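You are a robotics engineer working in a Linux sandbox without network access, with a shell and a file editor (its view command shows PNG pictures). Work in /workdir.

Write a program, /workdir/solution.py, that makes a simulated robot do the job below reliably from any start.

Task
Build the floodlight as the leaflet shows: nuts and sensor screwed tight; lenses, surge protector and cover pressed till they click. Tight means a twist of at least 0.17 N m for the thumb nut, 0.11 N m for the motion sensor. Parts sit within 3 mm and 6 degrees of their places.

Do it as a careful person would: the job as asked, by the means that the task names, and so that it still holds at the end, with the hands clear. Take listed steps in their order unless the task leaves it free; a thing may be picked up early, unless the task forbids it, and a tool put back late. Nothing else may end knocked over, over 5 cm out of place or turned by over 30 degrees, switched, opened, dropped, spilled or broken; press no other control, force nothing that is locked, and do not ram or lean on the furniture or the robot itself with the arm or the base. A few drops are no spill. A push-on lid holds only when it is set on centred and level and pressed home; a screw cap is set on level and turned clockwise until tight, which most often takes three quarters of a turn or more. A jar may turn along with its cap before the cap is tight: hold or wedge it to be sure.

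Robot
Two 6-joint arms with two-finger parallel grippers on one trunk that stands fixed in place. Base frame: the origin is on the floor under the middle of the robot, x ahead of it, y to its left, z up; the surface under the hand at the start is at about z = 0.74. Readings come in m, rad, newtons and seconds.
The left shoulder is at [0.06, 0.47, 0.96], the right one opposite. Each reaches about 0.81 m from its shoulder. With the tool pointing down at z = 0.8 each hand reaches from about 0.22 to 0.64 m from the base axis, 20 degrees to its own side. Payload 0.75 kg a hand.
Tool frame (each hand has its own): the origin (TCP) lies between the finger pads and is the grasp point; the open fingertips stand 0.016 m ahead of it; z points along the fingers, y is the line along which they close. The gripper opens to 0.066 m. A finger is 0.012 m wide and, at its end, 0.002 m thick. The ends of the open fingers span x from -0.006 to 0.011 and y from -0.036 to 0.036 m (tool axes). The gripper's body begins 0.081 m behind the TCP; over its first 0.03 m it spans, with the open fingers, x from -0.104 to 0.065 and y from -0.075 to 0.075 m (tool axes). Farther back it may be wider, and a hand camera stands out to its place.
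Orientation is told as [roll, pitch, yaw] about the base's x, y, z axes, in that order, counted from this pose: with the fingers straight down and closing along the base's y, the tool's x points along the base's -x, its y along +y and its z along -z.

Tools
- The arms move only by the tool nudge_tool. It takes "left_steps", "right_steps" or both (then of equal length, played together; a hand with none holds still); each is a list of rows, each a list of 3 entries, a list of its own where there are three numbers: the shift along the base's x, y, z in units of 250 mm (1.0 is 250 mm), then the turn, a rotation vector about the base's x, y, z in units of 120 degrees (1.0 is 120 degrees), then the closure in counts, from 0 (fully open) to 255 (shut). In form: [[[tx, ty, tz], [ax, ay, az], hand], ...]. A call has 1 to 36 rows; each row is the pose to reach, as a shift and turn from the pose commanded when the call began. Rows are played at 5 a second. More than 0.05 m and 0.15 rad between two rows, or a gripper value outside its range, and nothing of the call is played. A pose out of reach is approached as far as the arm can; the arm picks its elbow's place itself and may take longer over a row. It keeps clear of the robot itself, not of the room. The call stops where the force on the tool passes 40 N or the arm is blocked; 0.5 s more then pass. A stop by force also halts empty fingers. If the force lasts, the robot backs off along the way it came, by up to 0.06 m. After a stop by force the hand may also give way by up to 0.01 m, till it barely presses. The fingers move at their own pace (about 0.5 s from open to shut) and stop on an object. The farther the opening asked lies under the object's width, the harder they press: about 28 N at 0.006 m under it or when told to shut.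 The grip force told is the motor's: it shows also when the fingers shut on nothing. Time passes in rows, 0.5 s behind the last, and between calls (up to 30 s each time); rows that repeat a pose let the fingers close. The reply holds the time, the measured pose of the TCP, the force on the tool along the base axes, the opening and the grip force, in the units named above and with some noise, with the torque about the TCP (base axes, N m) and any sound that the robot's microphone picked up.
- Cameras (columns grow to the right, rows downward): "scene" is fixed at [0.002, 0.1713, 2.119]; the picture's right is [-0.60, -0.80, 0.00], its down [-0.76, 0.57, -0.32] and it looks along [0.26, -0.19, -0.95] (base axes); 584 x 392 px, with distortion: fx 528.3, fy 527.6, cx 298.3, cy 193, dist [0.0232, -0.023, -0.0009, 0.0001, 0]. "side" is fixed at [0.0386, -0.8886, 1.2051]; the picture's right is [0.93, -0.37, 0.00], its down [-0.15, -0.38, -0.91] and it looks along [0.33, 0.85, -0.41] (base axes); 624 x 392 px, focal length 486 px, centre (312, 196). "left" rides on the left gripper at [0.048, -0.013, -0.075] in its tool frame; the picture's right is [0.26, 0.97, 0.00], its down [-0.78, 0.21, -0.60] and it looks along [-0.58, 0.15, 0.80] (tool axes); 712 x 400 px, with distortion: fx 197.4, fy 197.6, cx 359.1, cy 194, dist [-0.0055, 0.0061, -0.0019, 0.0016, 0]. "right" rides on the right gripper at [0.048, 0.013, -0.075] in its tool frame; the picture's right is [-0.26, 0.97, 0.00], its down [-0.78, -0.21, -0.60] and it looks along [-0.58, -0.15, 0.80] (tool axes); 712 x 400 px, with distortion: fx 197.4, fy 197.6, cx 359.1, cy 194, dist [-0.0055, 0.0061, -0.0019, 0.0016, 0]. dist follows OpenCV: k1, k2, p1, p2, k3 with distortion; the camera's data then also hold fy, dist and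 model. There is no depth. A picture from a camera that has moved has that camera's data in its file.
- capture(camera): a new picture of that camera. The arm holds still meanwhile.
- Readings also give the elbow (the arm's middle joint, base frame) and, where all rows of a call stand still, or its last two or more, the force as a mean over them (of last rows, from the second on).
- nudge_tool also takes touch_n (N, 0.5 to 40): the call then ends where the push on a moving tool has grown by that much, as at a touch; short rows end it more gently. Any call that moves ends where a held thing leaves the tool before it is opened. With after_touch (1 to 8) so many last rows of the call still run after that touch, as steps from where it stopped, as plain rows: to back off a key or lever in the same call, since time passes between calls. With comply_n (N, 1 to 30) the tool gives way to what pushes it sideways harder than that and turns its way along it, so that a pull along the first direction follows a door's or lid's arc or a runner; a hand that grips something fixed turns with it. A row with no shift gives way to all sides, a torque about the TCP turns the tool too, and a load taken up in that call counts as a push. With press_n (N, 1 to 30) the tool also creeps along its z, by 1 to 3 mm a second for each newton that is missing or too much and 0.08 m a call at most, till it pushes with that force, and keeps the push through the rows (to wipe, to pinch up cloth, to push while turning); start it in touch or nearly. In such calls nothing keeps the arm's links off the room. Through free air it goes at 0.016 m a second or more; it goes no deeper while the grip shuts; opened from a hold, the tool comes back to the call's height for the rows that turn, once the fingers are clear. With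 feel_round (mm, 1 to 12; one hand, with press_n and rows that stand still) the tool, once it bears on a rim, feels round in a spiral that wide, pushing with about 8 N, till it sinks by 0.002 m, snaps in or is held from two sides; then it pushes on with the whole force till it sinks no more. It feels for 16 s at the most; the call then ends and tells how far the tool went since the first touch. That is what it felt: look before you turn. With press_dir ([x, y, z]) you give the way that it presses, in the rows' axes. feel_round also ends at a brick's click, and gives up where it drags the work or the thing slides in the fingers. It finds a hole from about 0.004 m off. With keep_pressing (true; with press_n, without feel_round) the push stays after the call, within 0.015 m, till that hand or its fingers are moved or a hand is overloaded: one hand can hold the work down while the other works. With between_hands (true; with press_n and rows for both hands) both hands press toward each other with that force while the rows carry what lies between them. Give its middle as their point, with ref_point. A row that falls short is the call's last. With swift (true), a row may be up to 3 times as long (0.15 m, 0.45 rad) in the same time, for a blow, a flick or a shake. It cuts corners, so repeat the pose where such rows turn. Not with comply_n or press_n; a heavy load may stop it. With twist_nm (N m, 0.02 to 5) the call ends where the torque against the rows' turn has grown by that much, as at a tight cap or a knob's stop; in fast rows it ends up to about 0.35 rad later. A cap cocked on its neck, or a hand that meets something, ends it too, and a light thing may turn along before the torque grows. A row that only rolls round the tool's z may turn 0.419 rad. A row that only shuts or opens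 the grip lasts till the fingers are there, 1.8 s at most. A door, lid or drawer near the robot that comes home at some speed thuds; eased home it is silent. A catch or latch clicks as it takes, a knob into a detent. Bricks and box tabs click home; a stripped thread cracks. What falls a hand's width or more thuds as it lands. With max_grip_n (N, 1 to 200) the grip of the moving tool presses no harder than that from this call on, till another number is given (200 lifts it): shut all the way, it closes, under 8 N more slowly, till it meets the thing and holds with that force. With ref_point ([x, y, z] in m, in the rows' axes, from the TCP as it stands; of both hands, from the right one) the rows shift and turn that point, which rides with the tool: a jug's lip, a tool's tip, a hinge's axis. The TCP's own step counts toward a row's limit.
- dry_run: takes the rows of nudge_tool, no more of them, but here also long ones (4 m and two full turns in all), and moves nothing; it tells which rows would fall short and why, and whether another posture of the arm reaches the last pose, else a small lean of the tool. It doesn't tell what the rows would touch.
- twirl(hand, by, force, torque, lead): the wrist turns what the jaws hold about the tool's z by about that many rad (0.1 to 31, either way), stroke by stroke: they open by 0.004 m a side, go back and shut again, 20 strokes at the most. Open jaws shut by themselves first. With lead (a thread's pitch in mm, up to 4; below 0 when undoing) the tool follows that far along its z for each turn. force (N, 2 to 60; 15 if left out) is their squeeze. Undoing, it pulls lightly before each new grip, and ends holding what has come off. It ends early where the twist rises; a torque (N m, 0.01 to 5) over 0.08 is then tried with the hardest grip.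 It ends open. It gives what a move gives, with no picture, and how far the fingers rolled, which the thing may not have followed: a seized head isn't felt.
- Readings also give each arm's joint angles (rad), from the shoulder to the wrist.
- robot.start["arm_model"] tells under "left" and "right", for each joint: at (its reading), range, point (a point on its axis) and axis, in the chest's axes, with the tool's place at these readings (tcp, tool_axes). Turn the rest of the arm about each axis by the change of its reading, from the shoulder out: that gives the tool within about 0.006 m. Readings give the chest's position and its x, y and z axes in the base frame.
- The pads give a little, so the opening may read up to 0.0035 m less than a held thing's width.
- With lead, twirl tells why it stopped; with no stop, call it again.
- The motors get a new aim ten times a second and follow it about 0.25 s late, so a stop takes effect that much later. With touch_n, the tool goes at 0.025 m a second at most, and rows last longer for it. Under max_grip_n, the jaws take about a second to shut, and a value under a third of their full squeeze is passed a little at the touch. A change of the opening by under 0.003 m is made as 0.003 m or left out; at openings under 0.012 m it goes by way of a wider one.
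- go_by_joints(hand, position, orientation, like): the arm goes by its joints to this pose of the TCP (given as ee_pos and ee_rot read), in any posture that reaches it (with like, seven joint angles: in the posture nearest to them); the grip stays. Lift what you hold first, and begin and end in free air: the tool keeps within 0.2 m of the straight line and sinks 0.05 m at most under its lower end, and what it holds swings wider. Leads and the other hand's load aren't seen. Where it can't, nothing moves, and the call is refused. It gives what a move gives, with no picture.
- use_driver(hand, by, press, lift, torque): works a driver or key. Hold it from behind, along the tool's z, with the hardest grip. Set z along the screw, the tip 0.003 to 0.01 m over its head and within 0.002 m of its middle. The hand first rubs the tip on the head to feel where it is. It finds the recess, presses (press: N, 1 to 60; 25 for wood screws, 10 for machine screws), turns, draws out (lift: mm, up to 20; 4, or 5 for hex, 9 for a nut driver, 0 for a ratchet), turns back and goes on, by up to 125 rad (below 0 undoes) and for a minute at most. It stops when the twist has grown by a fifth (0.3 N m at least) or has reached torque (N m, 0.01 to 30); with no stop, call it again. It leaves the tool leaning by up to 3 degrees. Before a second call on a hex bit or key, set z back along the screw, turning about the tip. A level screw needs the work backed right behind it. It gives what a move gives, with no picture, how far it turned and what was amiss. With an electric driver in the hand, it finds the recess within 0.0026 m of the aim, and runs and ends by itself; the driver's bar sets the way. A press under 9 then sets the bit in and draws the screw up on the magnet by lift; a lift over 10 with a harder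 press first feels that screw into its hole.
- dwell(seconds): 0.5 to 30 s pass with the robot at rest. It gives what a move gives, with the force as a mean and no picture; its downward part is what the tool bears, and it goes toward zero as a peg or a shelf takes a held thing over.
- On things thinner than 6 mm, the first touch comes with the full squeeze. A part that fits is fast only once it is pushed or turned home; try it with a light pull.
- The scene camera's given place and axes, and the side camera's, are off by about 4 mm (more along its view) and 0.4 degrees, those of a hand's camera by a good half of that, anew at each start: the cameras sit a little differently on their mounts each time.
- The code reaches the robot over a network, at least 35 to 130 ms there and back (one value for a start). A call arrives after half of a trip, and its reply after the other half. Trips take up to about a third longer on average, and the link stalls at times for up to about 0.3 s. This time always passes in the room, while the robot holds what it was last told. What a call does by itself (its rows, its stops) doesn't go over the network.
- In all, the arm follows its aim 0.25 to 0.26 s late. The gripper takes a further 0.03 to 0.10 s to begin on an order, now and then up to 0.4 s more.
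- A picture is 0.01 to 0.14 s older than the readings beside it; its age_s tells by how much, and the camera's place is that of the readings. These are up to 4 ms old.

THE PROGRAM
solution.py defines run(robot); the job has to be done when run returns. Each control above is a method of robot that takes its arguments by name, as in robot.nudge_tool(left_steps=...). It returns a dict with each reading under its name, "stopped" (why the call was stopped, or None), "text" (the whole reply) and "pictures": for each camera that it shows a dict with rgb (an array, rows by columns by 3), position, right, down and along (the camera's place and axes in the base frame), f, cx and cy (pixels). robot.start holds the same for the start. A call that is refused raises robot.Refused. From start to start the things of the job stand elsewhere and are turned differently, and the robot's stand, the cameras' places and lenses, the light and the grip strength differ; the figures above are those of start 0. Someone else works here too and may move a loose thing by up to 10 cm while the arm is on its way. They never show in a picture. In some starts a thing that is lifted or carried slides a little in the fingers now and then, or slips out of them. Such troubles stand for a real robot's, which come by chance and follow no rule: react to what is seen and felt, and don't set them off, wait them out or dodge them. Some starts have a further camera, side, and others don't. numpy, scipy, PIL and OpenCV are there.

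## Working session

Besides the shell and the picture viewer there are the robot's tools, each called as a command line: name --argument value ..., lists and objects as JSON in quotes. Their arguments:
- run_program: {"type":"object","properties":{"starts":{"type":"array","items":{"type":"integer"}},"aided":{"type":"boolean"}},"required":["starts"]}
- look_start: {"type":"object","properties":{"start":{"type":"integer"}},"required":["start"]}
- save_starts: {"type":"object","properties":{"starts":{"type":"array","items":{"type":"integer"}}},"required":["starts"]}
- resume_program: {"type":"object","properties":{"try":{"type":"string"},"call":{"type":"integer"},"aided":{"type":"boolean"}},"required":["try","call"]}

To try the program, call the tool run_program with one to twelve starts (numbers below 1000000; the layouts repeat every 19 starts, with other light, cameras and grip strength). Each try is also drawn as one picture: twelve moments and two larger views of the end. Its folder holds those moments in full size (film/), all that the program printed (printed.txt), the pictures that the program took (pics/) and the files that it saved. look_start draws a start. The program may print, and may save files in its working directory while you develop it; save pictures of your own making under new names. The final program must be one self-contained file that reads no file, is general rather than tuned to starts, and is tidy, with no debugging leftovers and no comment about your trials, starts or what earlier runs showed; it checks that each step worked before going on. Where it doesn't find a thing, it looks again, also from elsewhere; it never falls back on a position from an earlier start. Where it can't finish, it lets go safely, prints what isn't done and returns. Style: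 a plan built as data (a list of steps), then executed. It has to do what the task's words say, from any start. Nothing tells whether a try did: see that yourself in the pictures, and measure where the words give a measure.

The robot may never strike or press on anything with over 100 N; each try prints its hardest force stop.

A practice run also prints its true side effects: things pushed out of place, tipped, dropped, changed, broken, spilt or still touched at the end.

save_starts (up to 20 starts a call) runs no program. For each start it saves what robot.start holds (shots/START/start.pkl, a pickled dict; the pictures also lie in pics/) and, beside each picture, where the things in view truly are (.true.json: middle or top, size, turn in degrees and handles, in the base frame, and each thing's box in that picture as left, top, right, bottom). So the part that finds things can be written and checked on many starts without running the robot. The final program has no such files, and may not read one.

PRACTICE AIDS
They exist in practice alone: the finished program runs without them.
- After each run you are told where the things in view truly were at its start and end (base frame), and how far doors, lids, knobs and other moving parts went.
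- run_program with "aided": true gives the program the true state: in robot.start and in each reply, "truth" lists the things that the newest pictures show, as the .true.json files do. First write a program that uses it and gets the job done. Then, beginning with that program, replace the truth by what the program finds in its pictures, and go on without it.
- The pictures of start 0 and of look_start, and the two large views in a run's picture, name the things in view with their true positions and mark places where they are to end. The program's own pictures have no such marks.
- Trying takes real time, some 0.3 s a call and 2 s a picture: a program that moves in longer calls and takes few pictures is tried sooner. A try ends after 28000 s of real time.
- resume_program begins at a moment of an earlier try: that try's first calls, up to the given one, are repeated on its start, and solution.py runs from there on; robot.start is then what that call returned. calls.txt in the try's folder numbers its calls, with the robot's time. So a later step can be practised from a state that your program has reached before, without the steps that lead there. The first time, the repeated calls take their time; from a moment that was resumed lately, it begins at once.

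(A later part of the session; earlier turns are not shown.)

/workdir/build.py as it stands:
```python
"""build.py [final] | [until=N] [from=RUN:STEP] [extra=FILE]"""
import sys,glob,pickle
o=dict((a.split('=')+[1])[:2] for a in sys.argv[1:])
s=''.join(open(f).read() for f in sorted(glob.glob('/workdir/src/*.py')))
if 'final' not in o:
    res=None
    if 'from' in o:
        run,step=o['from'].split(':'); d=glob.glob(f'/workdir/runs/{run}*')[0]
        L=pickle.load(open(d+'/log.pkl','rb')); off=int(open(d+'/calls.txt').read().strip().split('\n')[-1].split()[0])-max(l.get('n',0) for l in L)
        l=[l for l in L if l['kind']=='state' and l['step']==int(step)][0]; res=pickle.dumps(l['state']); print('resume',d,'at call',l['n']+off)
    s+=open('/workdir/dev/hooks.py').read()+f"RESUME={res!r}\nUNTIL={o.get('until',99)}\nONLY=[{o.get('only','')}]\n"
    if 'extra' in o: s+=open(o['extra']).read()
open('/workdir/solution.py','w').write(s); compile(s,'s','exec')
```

run_program --starts '[200,201,202,203,204,205,206,207,208,209,210,211]'

```text
start 200: the program ran to its end; ended at 1280 s after 864 calls; force stops 0; side effects: none; picture: runs/038_start200/film.png
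truly, at the start (base frame, m): diode board middle [0.392, 0.152, 0.757], turned 0.0 degrees; lens plate middle [0.392, 0.228, 0.759], turned 0.0 degrees; lamp driver middle [0.387, -0.337, 0.751], turned -96.0 degrees; thumb nut middle [0.49, 0.095, 0.746], turned 151.0 degrees; thumb nut middle [0.244, 0.033, 0.746], turned -37.0 degrees; frosted lens middle [0.542, -0.094, 0.749], turned -22.0 degrees; frosted lens middle [0.233, -0.07, 0.749], turned 133.0 degrees; frosted lens middle [0.257, -0.145, 0.749], turned -25.0 degrees; frosted lens middle [0.504, -0.294, 0.749], turned 20.0 degrees; frosted lens middle [0.229, -0.211, 0.749], turned -152.0 degrees; surge protector middle [0.261, -0.491, 0.752], turned 148.0 degrees; gear cover middle [0.475, -0.485, 0.755], turned 111.0 degrees; motion sensor middle [0.511, -0.37, 0.755], turned -165.0 degrees; floodlight body middle [0.422, -0.101, 0.766], turned -90.0 degrees; leaflet middle [0.703, -0.132, 0.873], turned -98.0 degrees
truly, at the end (base frame, m): diode board middle [0.377, -0.113, 0.774], turned -91.0 degrees; lens plate middle [0.377, -0.113, 0.779], turned -91.0 degrees; lamp driver middle [0.453, -0.046, 0.774], turned -91.0 degrees; thumb nut middle [0.379, -0.025, 0.788], turned 114.0 degrees; thumb nut middle [0.377, -0.201, 0.788], turned -176.0 degrees; frosted lens middle [0.377, -0.083, 0.785], turned 22.0 degrees; frosted lens middle [0.377, -0.053, 0.785], turned 42.0 degrees; frosted lens middle [0.377, -0.113, 0.785], turned 20.0 degrees; frosted lens middle [0.376, -0.173, 0.785], turned 94.0 degrees; frosted lens middle [0.376, -0.143, 0.785], turned 117.0 degrees; gear cover middle [0.453, -0.065, 0.778], turned -90.0 degrees; motion sensor middle [0.452, -0.186, 0.786], turned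 -116.0 degrees; open polybag middle [0.412, 0.86, 0.779]
Trouble: the diode board isn't in the fingers
Trouble: the diode board isn't in the fingers
Trouble: the diode board isn't in the fingers
Trouble: the diode board isn't in the fingers
Trouble: the diode board isn't in the fingers
Trouble: the diode board isn't in the fingers
Trouble: the diode board isn't in the fingers
The floodlight is built.

start 201: the program ran to its end; ended at 1217 s after 814 calls; force stops 0; side effects: none; picture: runs/038_start201/film.png
truly, at the start (base frame, m): diode board middle [0.392, 0.352, 0.757], turned 0.0 degrees; lens plate middle [0.392, 0.428, 0.759], turned 0.0 degrees; lamp driver middle [0.412, -0.141, 0.751], turned -142.0 degrees; thumb nut middle [0.271, 0.046, 0.746], turned -122.0 degrees; thumb nut middle [0.283, 0.196, 0.746], turned 54.0 degrees; frosted lens middle [0.336, -0.132, 0.749], turned 12.0 degrees; frosted lens middle [0.251, -0.101, 0.749], turned 152.0 degrees; frosted lens middle [0.567, 0.021, 0.749], turned -70.0 degrees; frosted lens middle [0.232, -0.044, 0.749], turned -82.0 degrees; frosted lens middle [0.302, -0.071, 0.749], turned -170.0 degrees; surge protector middle [0.427, -0.226, 0.752], turned 105.0 degrees; gear cover middle [0.529, -0.261, 0.755], turned 4.0 degrees; motion sensor middle [0.335, -0.361, 0.755], turned -139.0 degrees; floodlight body middle [0.422, 0.099, 0.766], turned -90.0 degrees; leaflet middle [0.749, 0.053, 0.873], turned -92.0 degrees
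truly, at the end (base frame, m): diode board middle [0.383, 0.091, 0.774], turned -91.0 degrees; lens plate middle [0.382, 0.091, 0.779], turned -91.0 degrees; lamp driver middle [0.458, 0.158, 0.774], turned -91.0 degrees; thumb nut middle [0.38, 0.004, 0.788], turned -142.0 degrees; thumb nut middle [0.384, 0.18, 0.788], turned 27.0 degrees; frosted lens middle [0.381, 0.031, 0.785], turned 41.0 degrees; frosted lens middle [0.382, 0.061, 0.785], turned 106.0 degrees; frosted lens middle [0.384, 0.151, 0.785], turned -160.0 degrees; frosted lens middle [0.383, 0.121, 0.785], turned 22.0 degrees; frosted lens middle [0.382, 0.091, 0.785], turned -170.0 degrees; surge protector middle [0.457, 0.096, 0.775], turned 179.0 degrees; gear cover middle [0.458, 0.139, 0.778], turned 89.0 degrees; motion sensor middle [0.455, 0.018, 0.786], turned -55.0 degrees
Trouble: the lamp driver isn't where it was seen
The floodlight is built.

start 202: the program ran to its end; ended at 954 s after 626 calls; force stops 0; side effects: none; picture: runs/038_start202/film.png
truly, at the start (base frame, m): diode board middle [0.342, 0.202, 0.757], turned 0.0 degrees; lens plate middle [0.34, 0.269, 0.759], turned 4.0 degrees; lamp driver middle [0.534, -0.103, 0.751], turned 7.0 degrees; thumb nut middle [0.248, 0.033, 0.746], turned 36.0 degrees; thumb nut middle [0.209, 0.097, 0.746], turned 82.0 degrees; frosted lens middle [0.228, -0.238, 0.749], turned 132.0 degrees; frosted lens middle [0.53, -0.016, 0.749], turned 154.0 degrees; frosted lens middle [0.262, -0.362, 0.749], turned -145.0 degrees; frosted lens middle [0.443, -0.305, 0.749], turned -38.0 degrees; frosted lens middle [0.283, -0.485, 0.749], turned -138.0 degrees; surge protector middle [0.342, -0.329, 0.752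], turned 171.0 degrees; gear cover middle [0.413, -0.419, 0.755], turned 93.0 degrees; motion sensor middle [0.538, -0.281, 0.755], turned -60.0 degrees; floodlight body middle [0.372, -0.051, 0.766], turned -90.0 degrees; leaflet middle [0.697, -0.072, 0.873], turned -91.0 degrees
truly, at the end (base frame, m): diode board middle [0.33, -0.057, 0.774], turned -91.0 degrees; lens plate middle [0.33, -0.057, 0.779], turned -91.0 degrees; lamp driver middle [0.406, 0.01, 0.774], turned 89.0 degrees; thumb nut middle [0.33, -0.146, 0.788], turned -90.0 degrees; thumb nut middle [0.331, 0.03, 0.788], turned -179.0 degrees; frosted lens middle [0.33, -0.027, 0.785], turned 41.0 degrees; frosted lens middle [0.33, 0.003, 0.785], turned 137.0 degrees; frosted lens middle [0.329, -0.087, 0.785], turned -100.0 degrees; frosted lens middle [0.33, -0.057, 0.785], turned 6.0 degrees; frosted lens middle [0.329, -0.117, 0.785], turned -49.0 degrees; surge protector middle [0.406, -0.053, 0.775], turned -91.0 degrees; gear cover middle [0.406, -0.01, 0.778], turned 89.0 degrees; motion sensor middle [0.405, -0.131, 0.786], turned -70.0 degrees
Trouble: the gear cover isn't where it was seen
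The floodlight is built.

start 203: the program ran to its end; ended at 1057 s after 726 calls; force stops 0; side effects: none; picture: runs/038_start203/film.png
truly, at the start (base frame, m): diode board middle [0.392, 0.252, 0.757], turned 0.0 degrees; lens plate middle [0.392, 0.328, 0.759], turned 0.0 degrees; lamp driver middle [0.261, -0.177, 0.751], turned 61.0 degrees; thumb nut middle [0.423, 0.196, 0.746], turned 34.0 degrees; thumb nut middle [0.493, -0.211, 0.746], turned -79.0 degrees; frosted lens middle [0.258, -0.041, 0.749], turned 178.0 degrees; frosted lens middle [0.286, 0.005, 0.749], turned 56.0 degrees; frosted lens middle [0.573, 0.02, 0.749], turned 83.0 degrees; frosted lens middle [0.281, -0.282, 0.749], turned -125.0 degrees; frosted lens middle [0.353, -0.223, 0.749], turned -21.0 degrees; surge protector middle [0.273, -0.428, 0.752], turned -112.0 degrees; gear cover middle [0.475, -0.381, 0.755], turned 30.0 degrees; motion sensor middle [0.513, -0.292, 0.755], turned -170.0 degrees; floodlight body middle [0.422, -0.001, 0.766], turned -90.0 degrees; leaflet middle [0.725, -0.087, 0.873], turned -96.0 degrees
truly, at the end (base frame, m): diode board middle [0.386, -0.017, 0.774], turned -91.0 degrees; lens plate middle [0.387, -0.017, 0.779], turned -91.0 degrees; lamp driver middle [0.462, 0.05, 0.774], turned 89.0 degrees; thumb nut middle [0.388, 0.072, 0.788], turned -124.0 degrees; thumb nut middle [0.384, -0.104, 0.788], turned -83.0 degrees; frosted lens middle [0.387, -0.017, 0.785], turned -153.0 degrees; frosted lens middle [0.387, 0.013, 0.785], turned 55.0 degrees; frosted lens middle [0.388, 0.043, 0.785], turned -9.0 degrees; frosted lens middle [0.385, -0.077, 0.785], turned -81.0 degrees; frosted lens middle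 [0.386, -0.047, 0.785], turned 8.0 degrees; surge protector middle [0.461, -0.012, 0.775], turned -91.0 degrees; gear cover middle [0.462, 0.03, 0.778], turned 89.0 degrees; motion sensor middle [0.459, -0.09, 0.786], turned -141.0 degrees
Trouble: the left arm has stopped in row 13 (left hand): the held thing left the tool; the commanded pose is now the measured one
The floodlight is built.

start 204: the program ran to its end; ended at 1054 s after 737 calls; force stops 0; side effects: none; picture: runs/038_start204/film.png
truly, at the start (base frame, m): diode board middle [0.392, 0.302, 0.757], turned 0.0 degrees; lens plate middle [0.392, 0.378, 0.759], turned 0.0 degrees; lamp driver middle [0.475, -0.429, 0.751], turned -160.0 degrees; thumb nut middle [0.24, -0.037, 0.746], turned 91.0 degrees; thumb nut middle [0.447, -0.213, 0.746], turned 147.0 degrees; frosted lens middle [0.379, -0.27, 0.749], turned -162.0 degrees; frosted lens middle [0.25, 0.217, 0.749], turned 24.0 degrees; frosted lens middle [0.551, -0.028, 0.749], turned -178.0 degrees; frosted lens middle [0.315, -0.257, 0.749], turned 74.0 degrees; frosted lens middle [0.303, -0.069, 0.749], turned 96.0 degrees; surge protector middle [0.296, -0.204, 0.752], turned 76.0 degrees; gear cover middle [0.377, -0.374, 0.755], turned -92.0 degrees; motion sensor middle [0.614, -0.207, 0.755], turned 170.0 degrees; floodlight body middle [0.422, 0.049, 0.766], turned -90.0 degrees; leaflet middle [0.7, 0.107, 0.873], turned -90.0 degrees
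truly, at the end (base frame, m): diode board middle [0.386, 0.039, 0.774], turned -90.0 degrees; lens plate middle [0.386, 0.039, 0.779], turned -90.0 degrees; lamp driver middle [0.46, 0.108, 0.774], turned -90.0 degrees; thumb nut middle [0.385, 0.128, 0.788], turned -170.0 degrees; thumb nut middle [0.386, -0.048, 0.788], turned 139.0 degrees; frosted lens middle [0.386, -0.021, 0.785], turned -101.0 degrees; frosted lens middle [0.386, 0.099, 0.785], turned -35.0 degrees; frosted lens middle [0.386, 0.069, 0.785], turned -133.0 degrees; frosted lens middle [0.386, 0.009, 0.785], turned 105.0 degrees; frosted lens middle [0.386, 0.039, 0.785], turned 97.0 degrees; surge protector middle [0.46, 0.046, 0.775], turned 0.0 degrees; gear cover middle [0.46, 0.088, 0.778], turned -90.0 degrees; motion sensor middle [0.461, -0.032, 0.786], turned -174.0 degrees
The floodlight is built.

start 205: the program ran to its end; ended at 1130 s after 741 calls; force stops 0; side effects: none; picture: runs/038_start205/film.png
truly, at the start (base frame, m): diode board middle [0.395, 0.358, 0.757], turned 4.0 degrees; lens plate middle [0.392, 0.428, 0.759], turned 0.0 degrees; lamp driver middle [0.562, -0.097, 0.751], turned -136.0 degrees; thumb nut middle [0.264, 0.297, 0.746], turned 90.0 degrees; thumb nut middle [0.253, 0.181, 0.746], turned 78.0 degrees; frosted lens middle [0.272, 0.047, 0.749], turned -103.0 degrees; frosted lens middle [0.298, 0.202, 0.749], turned -176.0 degrees; frosted lens middle [0.287, -0.195, 0.749], turned 9.0 degrees; frosted lens middle [0.334, -0.387, 0.749], turned 31.0 degrees; frosted lens middle [0.257, -0.268, 0.749], turned -67.0 degrees; surge protector middle [0.462, -0.154, 0.752], turned 97.0 degrees; gear cover middle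 [0.458, -0.279, 0.755], turned 71.0 degrees; motion sensor middle [0.4, -0.16, 0.755], turned -131.0 degrees; floodlight body middle [0.422, 0.099, 0.766], turned -90.0 degrees; leaflet middle [0.741, -0.005, 0.873], turned -97.0 degrees
truly, at the end (base frame, m): diode board middle [0.388, 0.087, 0.774], turned -89.0 degrees; lens plate middle [0.389, 0.087, 0.779], turned -89.0 degrees; lamp driver middle [0.462, 0.156, 0.774], turned -89.0 degrees; thumb nut middle [0.387, 0.175, 0.788], turned 70.0 degrees; thumb nut middle [0.389, -0.001, 0.788], turned 132.0 degrees; frosted lens middle [0.388, 0.117, 0.785], turned -102.0 degrees; frosted lens middle [0.388, 0.147, 0.785], turned 140.0 degrees; frosted lens middle [0.389, 0.087, 0.785], turned 10.0 degrees; frosted lens middle [0.389, 0.027, 0.785], turned 91.0 degrees; frosted lens middle [0.389, 0.057, 0.785], turned -96.0 degrees; surge protector middle [0.463, 0.094, 0.775], turned -179.0 degrees; gear cover middle [0.462, 0.137, 0.778], turned 91.0 degrees; motion sensor middle [0.464, 0.016, 0.786], turned -99.0 degrees
Trouble: the left arm has stopped in row 1 (left hand): the held thing left the tool; the commanded pose is now the measured one
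The floodlight is built.

start 206: the program ran to its end; ended at 901 s after 634 calls; force stops 0; side effects: none; picture: runs/038_start206/film.png
truly, at the start (base frame, m): diode board middle [0.392, 0.202, 0.757], turned 0.0 degrees; lens plate middle [0.392, 0.278, 0.759], turned 0.0 degrees; lamp driver middle [0.33, -0.336, 0.751], turned -30.0 degrees; thumb nut middle [0.238, -0.004, 0.746], turned -59.0 degrees; thumb nut middle [0.243, 0.084, 0.746], turned -31.0 degrees; frosted lens middle [0.242, -0.103, 0.749], turned -107.0 degrees; frosted lens middle [0.231, -0.188, 0.749], turned 54.0 degrees; frosted lens middle [0.613, -0.379, 0.749], turned 149.0 degrees; frosted lens middle [0.306, -0.031, 0.749], turned 113.0 degrees; frosted lens middle [0.483, -0.354, 0.749], turned 93.0 degrees; surge protector middle [0.253, -0.366, 0.752], turned -103.0 degrees; gear cover middle [0.558, -0.275, 0.755], turned -167.0 degrees; motion sensor middle [0.425, -0.276, 0.755], turned -40.0 degrees; floodlight body middle [0.422, -0.051, 0.766], turned -90.0 degrees; leaflet middle [0.761, -0.064, 0.873], turned -87.0 degrees
truly, at the end (base frame, m): diode board middle [0.384, -0.06, 0.774], turned -90.0 degrees; lens plate middle [0.383, -0.06, 0.779], turned -90.0 degrees; lamp driver middle [0.459, 0.008, 0.774], turned 90.0 degrees; thumb nut middle [0.383, -0.147, 0.788], turned 163.0 degrees; thumb nut middle [0.384, 0.029, 0.788], turned 54.0 degrees; frosted lens middle [0.384, -0.03, 0.785], turned -62.0 degrees; frosted lens middle [0.383, -0.06, 0.785], turned -36.0 degrees; frosted lens middle [0.383, -0.12, 0.785], turned -137.0 degrees; frosted lens middle [0.384, 0.0, 0.785], turned 128.0 degrees; frosted lens middle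 [0.383, -0.09, 0.785], turned 153.0 degrees; surge protector middle [0.459, -0.054, 0.775], turned 90.0 degrees; gear cover middle [0.459, -0.012, 0.778], turned -90.0 degrees; motion sensor middle [0.458, -0.132, 0.786], turned -21.0 degrees; open polybag middle [0.413, 0.91, 0.779]
The floodlight is built.

start 207: the program ran to its end; ended at 1081 s after 691 calls; force stops 0; side effects: none; picture: runs/038_start207/film.png
truly, at the start (base frame, m): diode board middle [0.392, 0.252, 0.757], turned 0.0 degrees; lens plate middle [0.395, 0.32, 0.759], turned -5.0 degrees; lamp driver middle [0.474, -0.37, 0.751], turned -28.0 degrees; thumb nut middle [0.266, 0.179, 0.746], turned 75.0 degrees; thumb nut middle [0.287, -0.225, 0.746], turned -115.0 degrees; frosted lens middle [0.571, -0.189, 0.749], turned 47.0 degrees; frosted lens middle [0.242, 0.05, 0.749], turned -93.0 degrees; frosted lens middle [0.312, -0.04, 0.749], turned 60.0 degrees; frosted lens middle [0.286, -0.346, 0.749], turned 70.0 degrees; frosted lens middle [0.609, -0.239, 0.749], turned -2.0 degrees; surge protector middle [0.241, -0.08, 0.752], turned 53.0 degrees; gear cover middle [0.437, -0.252, 0.755], turned 79.0 degrees; motion sensor middle [0.348, -0.221, 0.755], turned -78.0 degrees; floodlight body middle [0.422, -0.001, 0.766], turned -90.0 degrees; leaflet middle [0.7, 0.056, 0.873], turned -88.0 degrees
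truly, at the end (base frame, m): diode board middle [0.388, -0.01, 0.774], turned -90.0 degrees; lens plate middle [0.388, -0.01, 0.779], turned -90.0 degrees; lamp driver middle [0.463, 0.058, 0.774], turned 90.0 degrees; thumb nut middle [0.387, 0.078, 0.788], turned 10.0 degrees; thumb nut middle [0.387, -0.098, 0.788], turned -118.0 degrees; frosted lens middle [0.388, -0.01, 0.785], turned 63.0 degrees; frosted lens middle [0.388, 0.05, 0.785], turned -16.0 degrees; frosted lens middle [0.388, 0.02, 0.785], turned 61.0 degrees; frosted lens middle [0.388, -0.07, 0.785], turned 130.0 degrees; frosted lens middle [0.388, -0.04, 0.785], turned 59.0 degrees; surge protector middle [0.462, -0.004, 0.775], turned 0.0 degrees; gear cover middle [0.462, 0.039, 0.778], turned 90.0 degrees; motion sensor middle [0.462, -0.082, 0.786], turned -78.0 degrees
Trouble: the thumb nut isn't where it was seen
Trouble: the left arm has stopped in row 6 (left hand): the held thing left the tool; the commanded pose is now the measured one
The floodlight is built.

start 208: the program ran to its end; ended at 1202 s after 813 calls; force stops 0; side effects: none; picture: runs/038_start208/film.png
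truly, at the start (base frame, m): diode board middle [0.392, 0.352, 0.757], turned 0.0 degrees; lens plate middle [0.392, 0.428, 0.759], turned 0.0 degrees; lamp driver middle [0.385, -0.189, 0.751], turned 97.0 degrees; thumb nut middle [0.568, 0.111, 0.746], turned 148.0 degrees; thumb nut middle [0.236, 0.254, 0.746], turned 103.0 degrees; frosted lens middle [0.273, 0.009, 0.749], turned 125.0 degrees; frosted lens middle [0.567, -0.044, 0.749], turned -71.0 degrees; frosted lens middle [0.239, -0.093, 0.749], turned 176.0 degrees; frosted lens middle [0.267, -0.159, 0.749], turned 151.0 degrees; frosted lens middle [0.554, -0.099, 0.749], turned -93.0 degrees; surge protector middle [0.419, -0.257, 0.752], turned -115.0 degrees; gear cover middle [0.534, -0.155, 0.755], turned -176.0 degrees; motion sensor middle [0.402, -0.33, 0.755], turned 41.0 degrees; floodlight body middle [0.422, 0.099, 0.766], turned -90.0 degrees
truly, at the end (base frame, m): diode board middle [0.383, 0.092, 0.774], turned -90.0 degrees; lens plate middle [0.382, 0.092, 0.779], turned -91.0 degrees; lamp driver middle [0.458, 0.16, 0.774], turned 90.0 degrees; thumb nut middle [0.382, 0.005, 0.788], turned 42.0 degrees; thumb nut middle [0.382, 0.181, 0.788], turned -162.0 degrees; frosted lens middle [0.383, 0.152, 0.785], turned 95.0 degrees; frosted lens middle [0.382, 0.122, 0.785], turned -25.0 degrees; frosted lens middle [0.382, 0.092, 0.785], turned -109.0 degrees; frosted lens middle [0.381, 0.032, 0.785], turned -163.0 degrees; frosted lens middle [0.382, 0.062, 0.785], turned -94.0 degrees; surge protector middle [0.457, 0.099, 0.775], turned -90.0 degrees; gear cover middle [0.457, 0.141, 0.778], turned -90.0 degrees; motion sensor middle [0.457, 0.021, 0.786], turned 88.0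 degrees
Trouble: the gear cover hasn't clicked home
The floodlight is built.

start 209: the program ran to its end; ended at 991 s after 711 calls; force stops 0; side effects: none; picture: runs/038_start209/film.png
truly, at the start (base frame, m): diode board middle [0.392, 0.252, 0.757], turned 0.0 degrees; lens plate middle [0.392, 0.328, 0.759], turned 0.0 degrees; lamp driver middle [0.348, -0.447, 0.751], turned 45.0 degrees; thumb nut middle [0.241, 0.001, 0.746], turned -111.0 degrees; thumb nut middle [0.553, 0.067, 0.746], turned -136.0 degrees; frosted lens middle [0.288, 0.159, 0.749], turned 27.0 degrees; frosted lens middle [0.382, -0.37, 0.749], turned 159.0 degrees; frosted lens middle [0.254, -0.408, 0.749], turned 67.0 degrees; frosted lens middle [0.257, -0.066, 0.749], turned 4.0 degrees; frosted lens middle [0.431, -0.465, 0.749], turned -112.0 degrees; surge protector middle [0.591, -0.383, 0.752], turned -111.0 degrees; gear cover middle [0.347, -0.283, 0.755], turned 158.0 degrees; motion sensor middle [0.638, -0.2, 0.755], turned 79.0 degrees; floodlight body middle [0.422, -0.001, 0.766], turned -90.0 degrees; leaflet middle [0.712, 0.074, 0.873], turned -91.0 degrees
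truly, at the end (base frame, m): diode board middle [0.383, -0.013, 0.774], turned -91.0 degrees; lens plate middle [0.383, -0.013, 0.779], turned -91.0 degrees; lamp driver middle [0.459, 0.055, 0.774], turned 89.0 degrees; thumb nut middle [0.381, -0.1, 0.788], turned 109.0 degrees; thumb nut middle [0.384, 0.076, 0.788], turned -164.0 degrees; frosted lens middle [0.384, 0.047, 0.785], turned -4.0 degrees; frosted lens middle [0.383, -0.013, 0.785], turned -140.0 degrees; frosted lens middle [0.383, -0.043, 0.785], turned 127.0 degrees; frosted lens middle [0.383, 0.017, 0.785], turned -11.0 degrees; frosted lens middle [0.382, -0.073, 0.785], turned -23.0 degrees; surge protector middle [0.458, -0.007, 0.775], turned 0.0 degrees; gear cover middle [0.458, 0.035, 0.778], turned -91.0 degrees; motion sensor middle [0.457, -0.085, 0.786], turned 162.0 degrees; open polybag middle [0.412, 0.96, 0.779]
The floodlight is built.

start 210: the program ran to its end; ended at 1077 s after 725 calls; force stops 0; side effects: none; picture: runs/038_start210/film.png
truly, at the start (base frame, m): diode board middle [0.392, 0.352, 0.757], turned 0.0 degrees; lens plate middle [0.392, 0.428, 0.759], turned 0.0 degrees; lamp driver middle [0.456, -0.37, 0.751], turned 161.0 degrees; thumb nut middle [0.571, 0.079, 0.746], turned -22.0 degrees; thumb nut middle [0.26, 0.1, 0.746], turned 97.0 degrees; frosted lens middle [0.343, -0.116, 0.749], turned -175.0 degrees; frosted lens middle [0.383, -0.274, 0.749], turned -174.0 degrees; frosted lens middle [0.292, -0.111, 0.749], turned 100.0 degrees; frosted lens middle [0.263, 0.047, 0.749], turned -90.0 degrees; frosted lens middle [0.614, -0.136, 0.749], turned 103.0 degrees; surge protector middle [0.383, -0.381, 0.752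], turned -43.0 degrees; gear cover middle [0.476, -0.184, 0.755], turned -113.0 degrees; motion sensor middle [0.234, -0.08, 0.755], turned 114.0 degrees; floodlight body middle [0.422, 0.099, 0.766], turned -90.0 degrees; leaflet middle [0.749, 0.06, 0.873], turned -89.0 degrees
truly, at the end (base frame, m): diode board middle [0.384, 0.091, 0.774], turned -91.0 degrees; lens plate middle [0.384, 0.091, 0.779], turned -91.0 degrees; lamp driver middle [0.459, 0.158, 0.774], turned -90.0 degrees; thumb nut middle [0.384, 0.002, 0.788], turned -70.0 degrees; thumb nut middle [0.384, 0.178, 0.788], turned 55.0 degrees; frosted lens middle [0.384, 0.091, 0.785], turned -143.0 degrees; frosted lens middle [0.383, 0.031, 0.785], turned -121.0 degrees; frosted lens middle [0.384, 0.121, 0.785], turned 114.0 degrees; frosted lens middle [0.385, 0.151, 0.785], turned -135.0 degrees; frosted lens middle [0.384, 0.061, 0.785], turned 149.0 degrees; surge protector middle [0.459, 0.096, 0.775], turned 0.0 degrees; gear cover middle [0.459, 0.139, 0.778], turned -90.0 degrees; motion sensor middle [0.459, 0.018, 0.786], turned -139.0 degrees
Trouble: the thumb nut isn't where it was seen
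Trouble: the motion sensor isn't where it was seen
The floodlight is built.

start 211: the program ran to its end; ended at 1076 s after 754 calls; force stops 0; side effects: none; picture: runs/038_start211/film.png
truly, at the start (base frame, m): diode board middle [0.395, 0.357, 0.757], turned 0.0 degrees; lens plate middle [0.392, 0.428, 0.759], turned 0.0 degrees; lamp driver middle [0.435, -0.123, 0.751], turned -19.0 degrees; thumb nut middle [0.274, -0.043, 0.746], turned -2.0 degrees; thumb nut middle [0.225, -0.084, 0.746], turned -168.0 degrees; frosted lens middle [0.524, -0.135, 0.749], turned 159.0 degrees; frosted lens middle [0.266, 0.074, 0.749], turned -7.0 degrees; frosted lens middle [0.239, 0.133, 0.749], turned -146.0 degrees; frosted lens middle [0.274, -0.153, 0.749], turned -96.0 degrees; frosted lens middle [0.407, -0.189, 0.749], turned -26.0 degrees; surge protector middle [0.383, -0.298, 0.752], turned 173.0 degrees; gear cover middle [0.608, -0.235, 0.755], turned -95.0 degrees; motion sensor middle [0.35, -0.174, 0.755], turned -38.0 degrees; floodlight body middle [0.422, 0.099, 0.766], turned -90.0 degrees; leaflet middle [0.703, 0.143, 0.873], turned -95.0 degrees
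truly, at the end (base frame, m): diode board middle [0.379, 0.091, 0.774], turned -89.0 degrees; lens plate middle [0.38, 0.091, 0.779], turned -89.0 degrees; lamp driver middle [0.453, 0.16, 0.774], turned 91.0 degrees; thumb nut middle [0.378, 0.179, 0.788], turned -7.0 degrees; thumb nut middle [0.382, 0.003, 0.788], turned 73.0 degrees; frosted lens middle [0.38, 0.091, 0.785], turned -156.0 degrees; frosted lens middle [0.379, 0.121, 0.785], turned -5.0 degrees; frosted lens middle [0.378, 0.151, 0.785], turned -70.0 degrees; frosted lens middle [0.38, 0.061, 0.785], turned -65.0 degrees; frosted lens middle [0.381, 0.031, 0.785], turned 20.0 degrees; surge protector middle [0.455, 0.098, 0.775], turned -89.0 degrees; gear cover middle [0.454, 0.141, 0.778], turned -89.0 degrees; motion sensor middle [0.457, 0.02, 0.786], turned -7.0 degrees
Trouble: the gear cover hasn't clicked home
The floodlight is built.
```

```bash
cd /workdir; ls runs/038_start200; head -150 runs/038_start200/calls.txt | cut -c1-220; ls runs/038_start200/pics | head -80 | grep png | tr '\n' ' '
```

```text
calls.txt
film
film.png
pics
printed.txt
solution.py
1 0.8 s go_by_joints
2 4.2 s nudge_tool
3 5.0 s go_by_joints
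4 5.8 s go_by_joints
5 8.0 s nudge_tool
6 8.8 s go_by_joints
7 8.9 s capture
8 20.7 s nudge_tool
9 20.7 s capture
10 24.7 s nudge_tool
11 24.8 s capture
12 28.2 s nudge_tool
13 28.2 s capture
14 33.1 s nudge_tool
15 33.1 s capture
16 37.0 s nudge_tool
17 37.0 s capture
18 41.3 s nudge_tool
19 42.1 s go_by_joints
20 46.1 s nudge_tool
21 46.1 s capture
22 49.7 s nudge_tool
23 49.7 s capture
24 53.1 s nudge_tool
25 53.2 s capture
26 57.7 s nudge_tool
27 57.8 s capture
28 61.2 s nudge_tool
29 61.3 s capture
30 66.2 s nudge_tool
31 67.0 s go_by_joints
32 67.1 s capture
33 74.0 s nudge_tool
34 74.1 s capture
35 75.9 s nudge_tool
36 76.0 s capture
37 77.2 s nudge_tool
38 78.0 s nudge_tool
39 78.8 s nudge_tool
40 80.3 s nudge_tool
41 86.2 s nudge_tool
42 87.2 s nudge_tool
43 88.0 s nudge_tool
44 88.8 s nudge_tool
45 90.0 s nudge_tool
46 91.3 s nudge_tool
47 93.2 s nudge_tool
48 98.9 s nudge_tool
49 99.7 s go_by_joints
50 103.7 s nudge_tool
51 103.8 s capture
52 105.6 s nudge_tool
53 105.7 s capture
54 106.8 s nudge_tool
55 107.6 s nudge_tool
56 108.4 s nudge_tool
57 109.2 s nudge_tool
58 110.2 s nudge_tool
59 111.0 s nudge_tool
60 111.8 s nudge_tool
61 112.8 s nudge_tool
62 114.4 s nudge_tool
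63 115.2 s nudge_tool
64 116.6 s nudge_tool
65 118.5 s nudge_tool
66 123.2 s nudge_tool
67 124.0 s go_by_joints
68 124.0 s capture
69 131.9 s nudge_tool
70 131.9 s capture
71 135.1 s nudge_tool
72 135.2 s capture
73 136.1 s nudge_tool
74 136.9 s nudge_tool
75 137.7 s nudge_tool
76 138.5 s nudge_tool
77 139.5 s nudge_tool
78 140.3 s nudge_tool
79 141.1 s nudge_tool
80 141.9 s nudge_tool
81 143.0 s nudge_tool
82 144.4 s nudge_tool
83 145.2 s nudge_tool
84 146.6 s nudge_tool
85 148.3 s nudge_tool
86 152.9 s nudge_tool
87 153.8 s go_by_joints
88 153.8 s capture
89 161.8 s nudge_tool
90 161.9 s capture
91 165.0 s nudge_tool
92 165.1 s capture
93 166.0 s nudge_tool
94 166.8 s nudge_tool
95 167.6 s nudge_tool
96 168.4 s nudge_tool
97 169.4 s nudge_tool
98 170.2 s nudge_tool
99 171.0 s nudge_tool
100 172.0 s nudge_tool
101 173.6 s nudge_tool
102 174.4 s nudge_tool
103 175.6 s nudge_tool
104 177.4 s nudge_tool
105 182.0 s nudge_tool
106 182.8 s go_by_joints
107 182.9 s capture
108 190.9 s nudge_tool
109 191.0 s capture
110 194.6 s nudge_tool
111 194.7 s capture
112 195.9 s nudge_tool
113 196.7 s nudge_tool
114 197.6 s nudge_tool
115 198.4 s nudge_tool
116 199.3 s nudge_tool
117 200.3 s nudge_tool
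118 201.1 s nudge_tool
119 201.9 s nudge_tool
120 202.9 s nudge_tool
121 204.5 s nudge_tool
122 205.3 s nudge_tool
123 206.7 s nudge_tool
124 208.5 s nudge_tool
125 213.1 s nudge_tool
126 213.9 s go_by_joints
127 214.0 s capture
128 222.1 s nudge_tool
129 222.2 s capture
130 226.0 s nudge_tool
131 226.1 s capture
132 227.1 s nudge_tool
133 228.0 s nudge_tool
134 228.8 s nudge_tool
135 229.8 s nudge_tool
136 230.6 s nudge_tool
137 231.6 s nudge_tool
138 232.6 s nudge_tool
139 234.0 s nudge_tool
140 234.8 s nudge_tool
141 236.2 s nudge_tool
142 238.0 s nudge_tool
143 242.6 s nudge_tool
144 243.4 s go_by_joints
145 243.5 s capture
146 251.5 s nudge_tool
147 251.6 s capture
148 254.8 s nudge_tool
149 254.9 s capture
150 256.1 s nudge_tool
000_left.png 000_right.png 000_scene.png 000_side.png 008_scene.png 011_right.png 013_right.png 016_right.png 018_right.png 021_right.png 026_left.png 029_left.png 031_left.png 034_left.png 036_left.png 040_scene.png 043_left.png 045_left.png 064_right.png 067_right.png 084_scene.png 087_right.png 089_right.png 107_scene.png 109_right.png 112_right.png 128_scene.png 130_right.png 133_right.png 150_scene.png 152_right.png 155_right.png 170_scene.png 172_right.png 174_right.png 191_scene.png 193_right.png 195_right.png 215_scene.png 217_right.png 
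```

View /workdir/runs/038_start200/film.png

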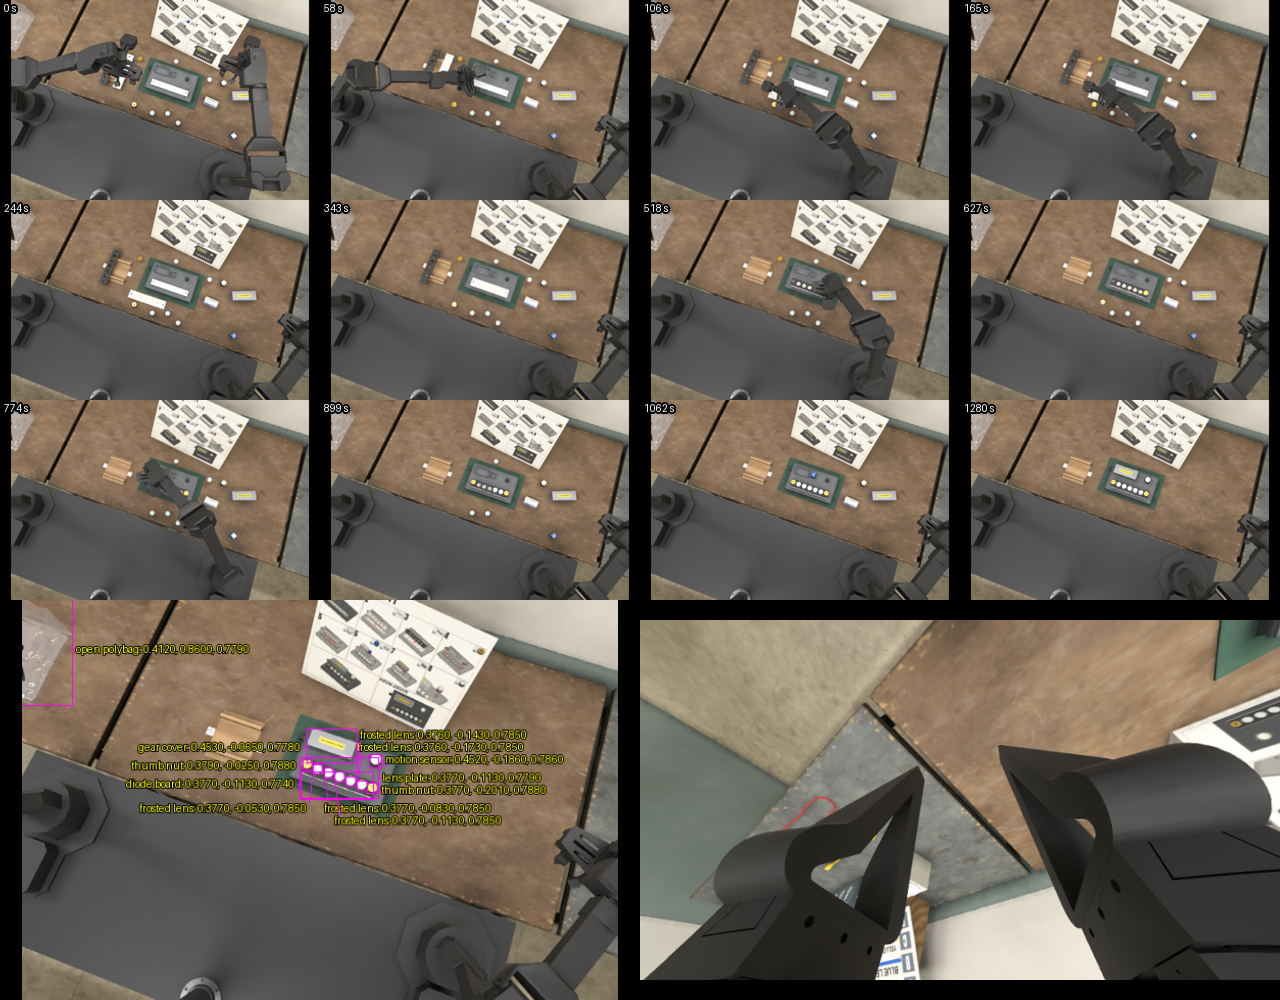

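```bash
cd /workdir && cp solution.py final_038.py && python3 build.py && tail -5 solution.py && cat dev/hooks.py && cat lg
```

```text
    finally:
        pickle.dump(LOG,open('log.pkl','wb')); open('log.txt','w').write('\n'.join(TXT)+'\n'); print('calls',CUR['calls'],'clock',CUR['clock'])
RESUME=None
UNTIL=99
ONLY=[]


# ---- DEV HOOKS
import pickle, traceback, time as _time
np.set_printoptions(suppress=True, linewidth=200, precision=2)
LOG=[]; TXT=[]; CUR={'calls':0,'truth':[],'clock':0}
def say(*a): TXT.append('%4d %6.1f '%(CUR['calls'],CUR['clock'])+' '.join(('%.2f'%x if isinstance(x,float) else str(x)) for x in a))
SIX=np.array([1,1,1,57.3,57.3,57.3])
class Spy:
    def __init__(s,robot): s.r=robot; s.start=robot.start; s.Refused=robot.Refused
    def __getattr__(s,name):
        def call(**kw):
            o=getattr(s.r,name)(**kw); CUR['calls']+=1; CUR['clock']=o.get('clock',CUR['clock']); CUR['truth']=o.get('truth',CUR['truth'])
            LOG.append(dict(kind='call',name=name,kw=kw,n=CUR['calls'],o=dict(o,pictures={k:dict(v) for k,v in o['pictures'].items()})))
            extra=[l for l in o['text'].split('\n') if not l.startswith(('clock','left_','right_','chest','left joints','right joints'))]
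            if name!='capture':
                n=kw.get('hand') or ('left' if 'left_steps' in kw else 'right'); CUR['F']=np.array(o.get(n+'_mean force',o[n+'_contact_force'])); CUR['T']=o[n+'_torque']; CUR['grip']=o[n+'_grip_force']
                extra=[l for l in extra if not l.startswith('stops so far')]
                if extra: say('  TEXT',name,extra)
            return o
        return call
def true_pose(t): return CUR.get('shift',np.eye(4))@level(t['centre'][0]*1000,t['centre'][1]*1000,t['foot_top_z'][0]*1000,(t['yaw']+90)*DEG)
def true_of(kind,near):
    c=[t for t in CUR['truth'] if t['name'].endswith(kind.name)]
    if not c: return None
    t=min(c,key=lambda t:apart(true_pose(t),near)); return np.r_[true_pose(t)[:3,3]-near[:3,3] if t['tilt']<3 else (*true_pose(t)[:2,3],t['centre'][2]*1000)-kind.middle(near),t['tilt'],t['yaw']].round(1)
def wrap(cls,name,after=None,before=None):
    if not hasattr(cls,name): return
    f=getattr(cls,name)
    def g(self,*a,**k):
        if before: before(self,*a,**k)
        r=f(self,*a,**k)
        if after: after(self,r,*a,**k)
        return r
    setattr(cls,name,g)
KINDS_=[BOARD,PLATE,NUT,LENS,SURGE,DRIVER,COVER,SENSOR]
def _name(shape): return next(('%s/%d'%(k.name.split()[-1],i) for k in KINDS_ for i,v in enumerate(k.looks) if v is shape),'body')
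def _fit(v,r,shape,frame,cov,scene=(),**k):
    j=CUR['job']
    if any(f.name=='sight_stance' for f in traceback.extract_stack()): return
    say('  fit',_name(r.shape),float(r.score),(twist(inverse(frame)@r.pose)*SIX).round(1))
    LOG.append(dict(kind='fit',n=CUR['calls'],why=[f.name for f in traceback.extract_stack()[-7:]],shape=_name(r.shape),frame=frame,cov=cov,pose=r.pose,score=r.score,cam=v.pose,done=[ALL.index(s) for s in j.table.done],scene=[(_name(s),p) for s,p in scene],tool=j.arm and j.arm.tool,opening=j.arm and j.arm.opening,body=j.table.body and j.table.body.pose,mat=j.table.mat and j.table.mat.pose))
ALL=list(PLAN)
wrap(View,'fit',lambda v,r,shape,*a,**k: CUR['job'].arm is None and _fit(v,r,shape,*a,**k))
wrap(View,'find',lambda v,r,looks,g,scene=(),**k: _fit(v,r,None,*g[0],scene))
def _play(a,r,commands,*x,**k): LOG.append(dict(kind='play',n=CUR['calls'],arm=a.name,cmd=commands,q=a.joints.copy(),tool=a.tool))
wrap(Arm,'play',_play)
def _mj(a,r,*g,**k): say('    mv',a.name[0],a.tool[:3,3].round(),'miss',(difference(a.tool,g[-1])*SIX).round(1),'e',((a.joints-a.command)*1000).round().astype(int))
wrap(Arm,'move',_mj)
def _steer(a,r,goal,point,*x,**k):
    j=CUR['job']; say('    st',k.get('force',''),(-r*[1,1,1,57]).round(1),'e',((a.joints-a.command)*1000).round().astype(int),'F',CUR['F'].round().astype(int),*(['z %.1f'%(j.part()[2,3]-TABLE),'true',true_of(j.held.kind,j.part())] if j.held else []))
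wrap(Arm,'steer',_steer)
wrap(Arm,'open',lambda a,r,*x,**k: say('    open',x,a.opening,CUR['grip']))
wrap(Job,'calibrate',lambda j,r,a: say('CAL',a.name,a.errors[:6]/DEG,a.errors[6:9],a.mount[:3,:3]@a.errors[9:12],np.sqrt(np.diag(a.covariance))[6:12]))
wrap(Job,'sight_loose',lambda j,r,v,t,*a,**k: say('  found %.2f'%r.score,r.pose[:3,3].round(1),'slant %.0f'%(slant(r.pose)/DEG),'true',true_of(t.kind,r.pose)))
wrap(Job,'sight_part',lambda j,r,v,*a: say('  held',j.held.pose[:3,3].round(1),'part',(twist(inverse(j.table.body.pose)@j.part())*SIX).round(1),'true',true_of(j.held.kind,j.part())))
wrap(Job,'visit',None,lambda j,t,a,*x: say(' PICK',t.kind.name,t.pose[:3,3].round(),'tilt %.0f'%(slant(t.pose)/DEG),a.arm.name,'lean %.0f'%(slant(a.frame@a.hold@FINGERS_DOWN)/DEG),'yaw',heading(a.frame)/DEG+90,'cost',a.cost))
wrap(Job,'put_down',None,lambda j,f,*a: say(' PUT',f[:3,3].round(),'tilt %.0f'%(slant(f)/DEG)))
def _state(j): return dict(shift=CUR.get('shift',np.eye(4)),body=j.table.body.pose,mat=j.table.mat.pose,rack=j.table.rack.pose,leaflet=j.table.leaflet and j.table.leaflet.pose,done=[PLAN.index(s) for s in j.table.done],arm=j.arm and j.arms.index(j.arm),arms=[{k:(v.copy() if hasattr(v,'copy') else v) for k,v in vars(a).items() if k !='robot'} for a in j.arms])
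def true_body():
    t=[t for t in CUR['truth'] if t['name']=='floodlight body']
    return t and (np.round(np.array(t[0]['centre'])*1000),t[0]['yaw'],t[0]['tilt'])
def _spin(a,r,angle):
    j=CUR['job']; say('    turn',float(angle),float(j.turned),'g',CUR['grip'],'w %.1f'%a.opening,'tq',float(r),'e',((a.joints-a.command)*1000).round().astype(int),'at',carry(inverse(j.seat)@a.tool,(0,0,16)).round(1),true_of(j.step.kind,j.seat))
wrap(Arm,'spin',_spin)
def _survey(j,r,kind):
    _loc(j)
    bad=[(t.kind.name,t.pose[:2,3].round()) for t in j.table.loose if CUR['truth'] and (true_of(t.kind,t.pose) is None or np.linalg.norm(true_of(t.kind,t.pose)[:2])>25)]
    say(' SURVEY',len(j.table.loose),'of',len(PLAN)-len(j.table.done),'BAD' if bad else '',bad,'body',(twist(j.table.body.pose)*SIX)[[0,1,5]].round(1),true_body())
wrap(Job,'survey',_survey)
def _loc(j):
    t=[t for t in j.robot.start.get('truth',[]) if t['name']=='floodlight body']
    if 'shift' not in CUR and t: CUR['shift']=level(*j.table.body.pose[:3,3])@inverse(level(*(np.array(t[0]['centre'][:2])*1000-(0,9)),TABLE))
wrap(Arm,'lower',lambda a,r,*x: say('  LEFT',float(r)))
def _step0(j,s): say('STEP',PLAN.index(s),s.kind.name); LOG.append(dict(kind='state',n=CUR['calls'],step=PLAN.index(s),state=_state(j)))
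wrap(Job,'carry_out',lambda j,r,s: say('DONE',s.kind.name,'true',true_of(s.kind,j.table.body.pose@level(*s.seat))),_step0)
wrap(Job,'__init__',None,lambda j,r: CUR.update(job=j))
wrap(Trouble,'__init__',None,lambda t,*a: say('TROUBLE',*a))
_run=run
def _resume(robot):
    S=pickle.loads(RESUME); init=Arm.__init__; saved=iter(S['arms'])
    Arm.__init__=lambda a,robot,name: vars(a).update(next(saved),robot=robot)
    j=Job(robot); Arm.__init__=init
    j.arm=None if S['arm'] is None else j.arms[S['arm']]; j.table.body=Thing(BODY,S['body']); j.table.mat=Thing(MAT,S['mat']); j.table.leaflet=Thing(LEAFLET,S['leaflet']); j.table.rack=Thing(RACK,S['rack']); j.table.done=[PLAN[i] for i in S['done']]
    j.table.assembly+=[b.moved(*s.seat) for s in j.table.done for b in s.kind.looks[0]]; CUR['shift']=S['shift']
    for s in PLAN[len(j.table.done):]:
        if not j.carry_out(s): break
    j.finish()
def run(robot):
    LOG.clear(); TXT.clear(); CUR.clear(); CUR.update(calls=0,truth=[],clock=0); del PLAN[UNTIL:]
    if ONLY and len(PLAN)==13: PLAN[:]=[PLAN[i] for i in ONLY]
    LOG.append(dict(kind='start',o=dict(robot.start,pictures={k:dict(v) for k,v in robot.start['pictures'].items()})))
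    try: (_resume if RESUME else _run)(Spy(robot))
    except Exception: say(traceback.format_exc()); print(traceback.format_exc()[-600:])
    finally:
        pickle.dump(LOG,open('log.pkl','wb')); open('log.txt','w').write('\n'.join(TXT)+'\n'); print('calls',CUR['calls'],'clock',CUR['clock'])
#!/bin/bash
# lg RUN [from-step] [to-step] [grep -v pattern]
sed -e 's/  */ /g' -e 's/\[ /[/g' $(ls -d runs/$1 runs/$1* 2>/dev/null | head -1)/log.txt | awk -v a="STEP ${2} " -v b="STEP ${3:-99} " -v all="$2" 'all==""||index($0,a){p=1} index($0,b){exit} p' | grep -Ev "${4:- mv }" | cut -c1-330
```

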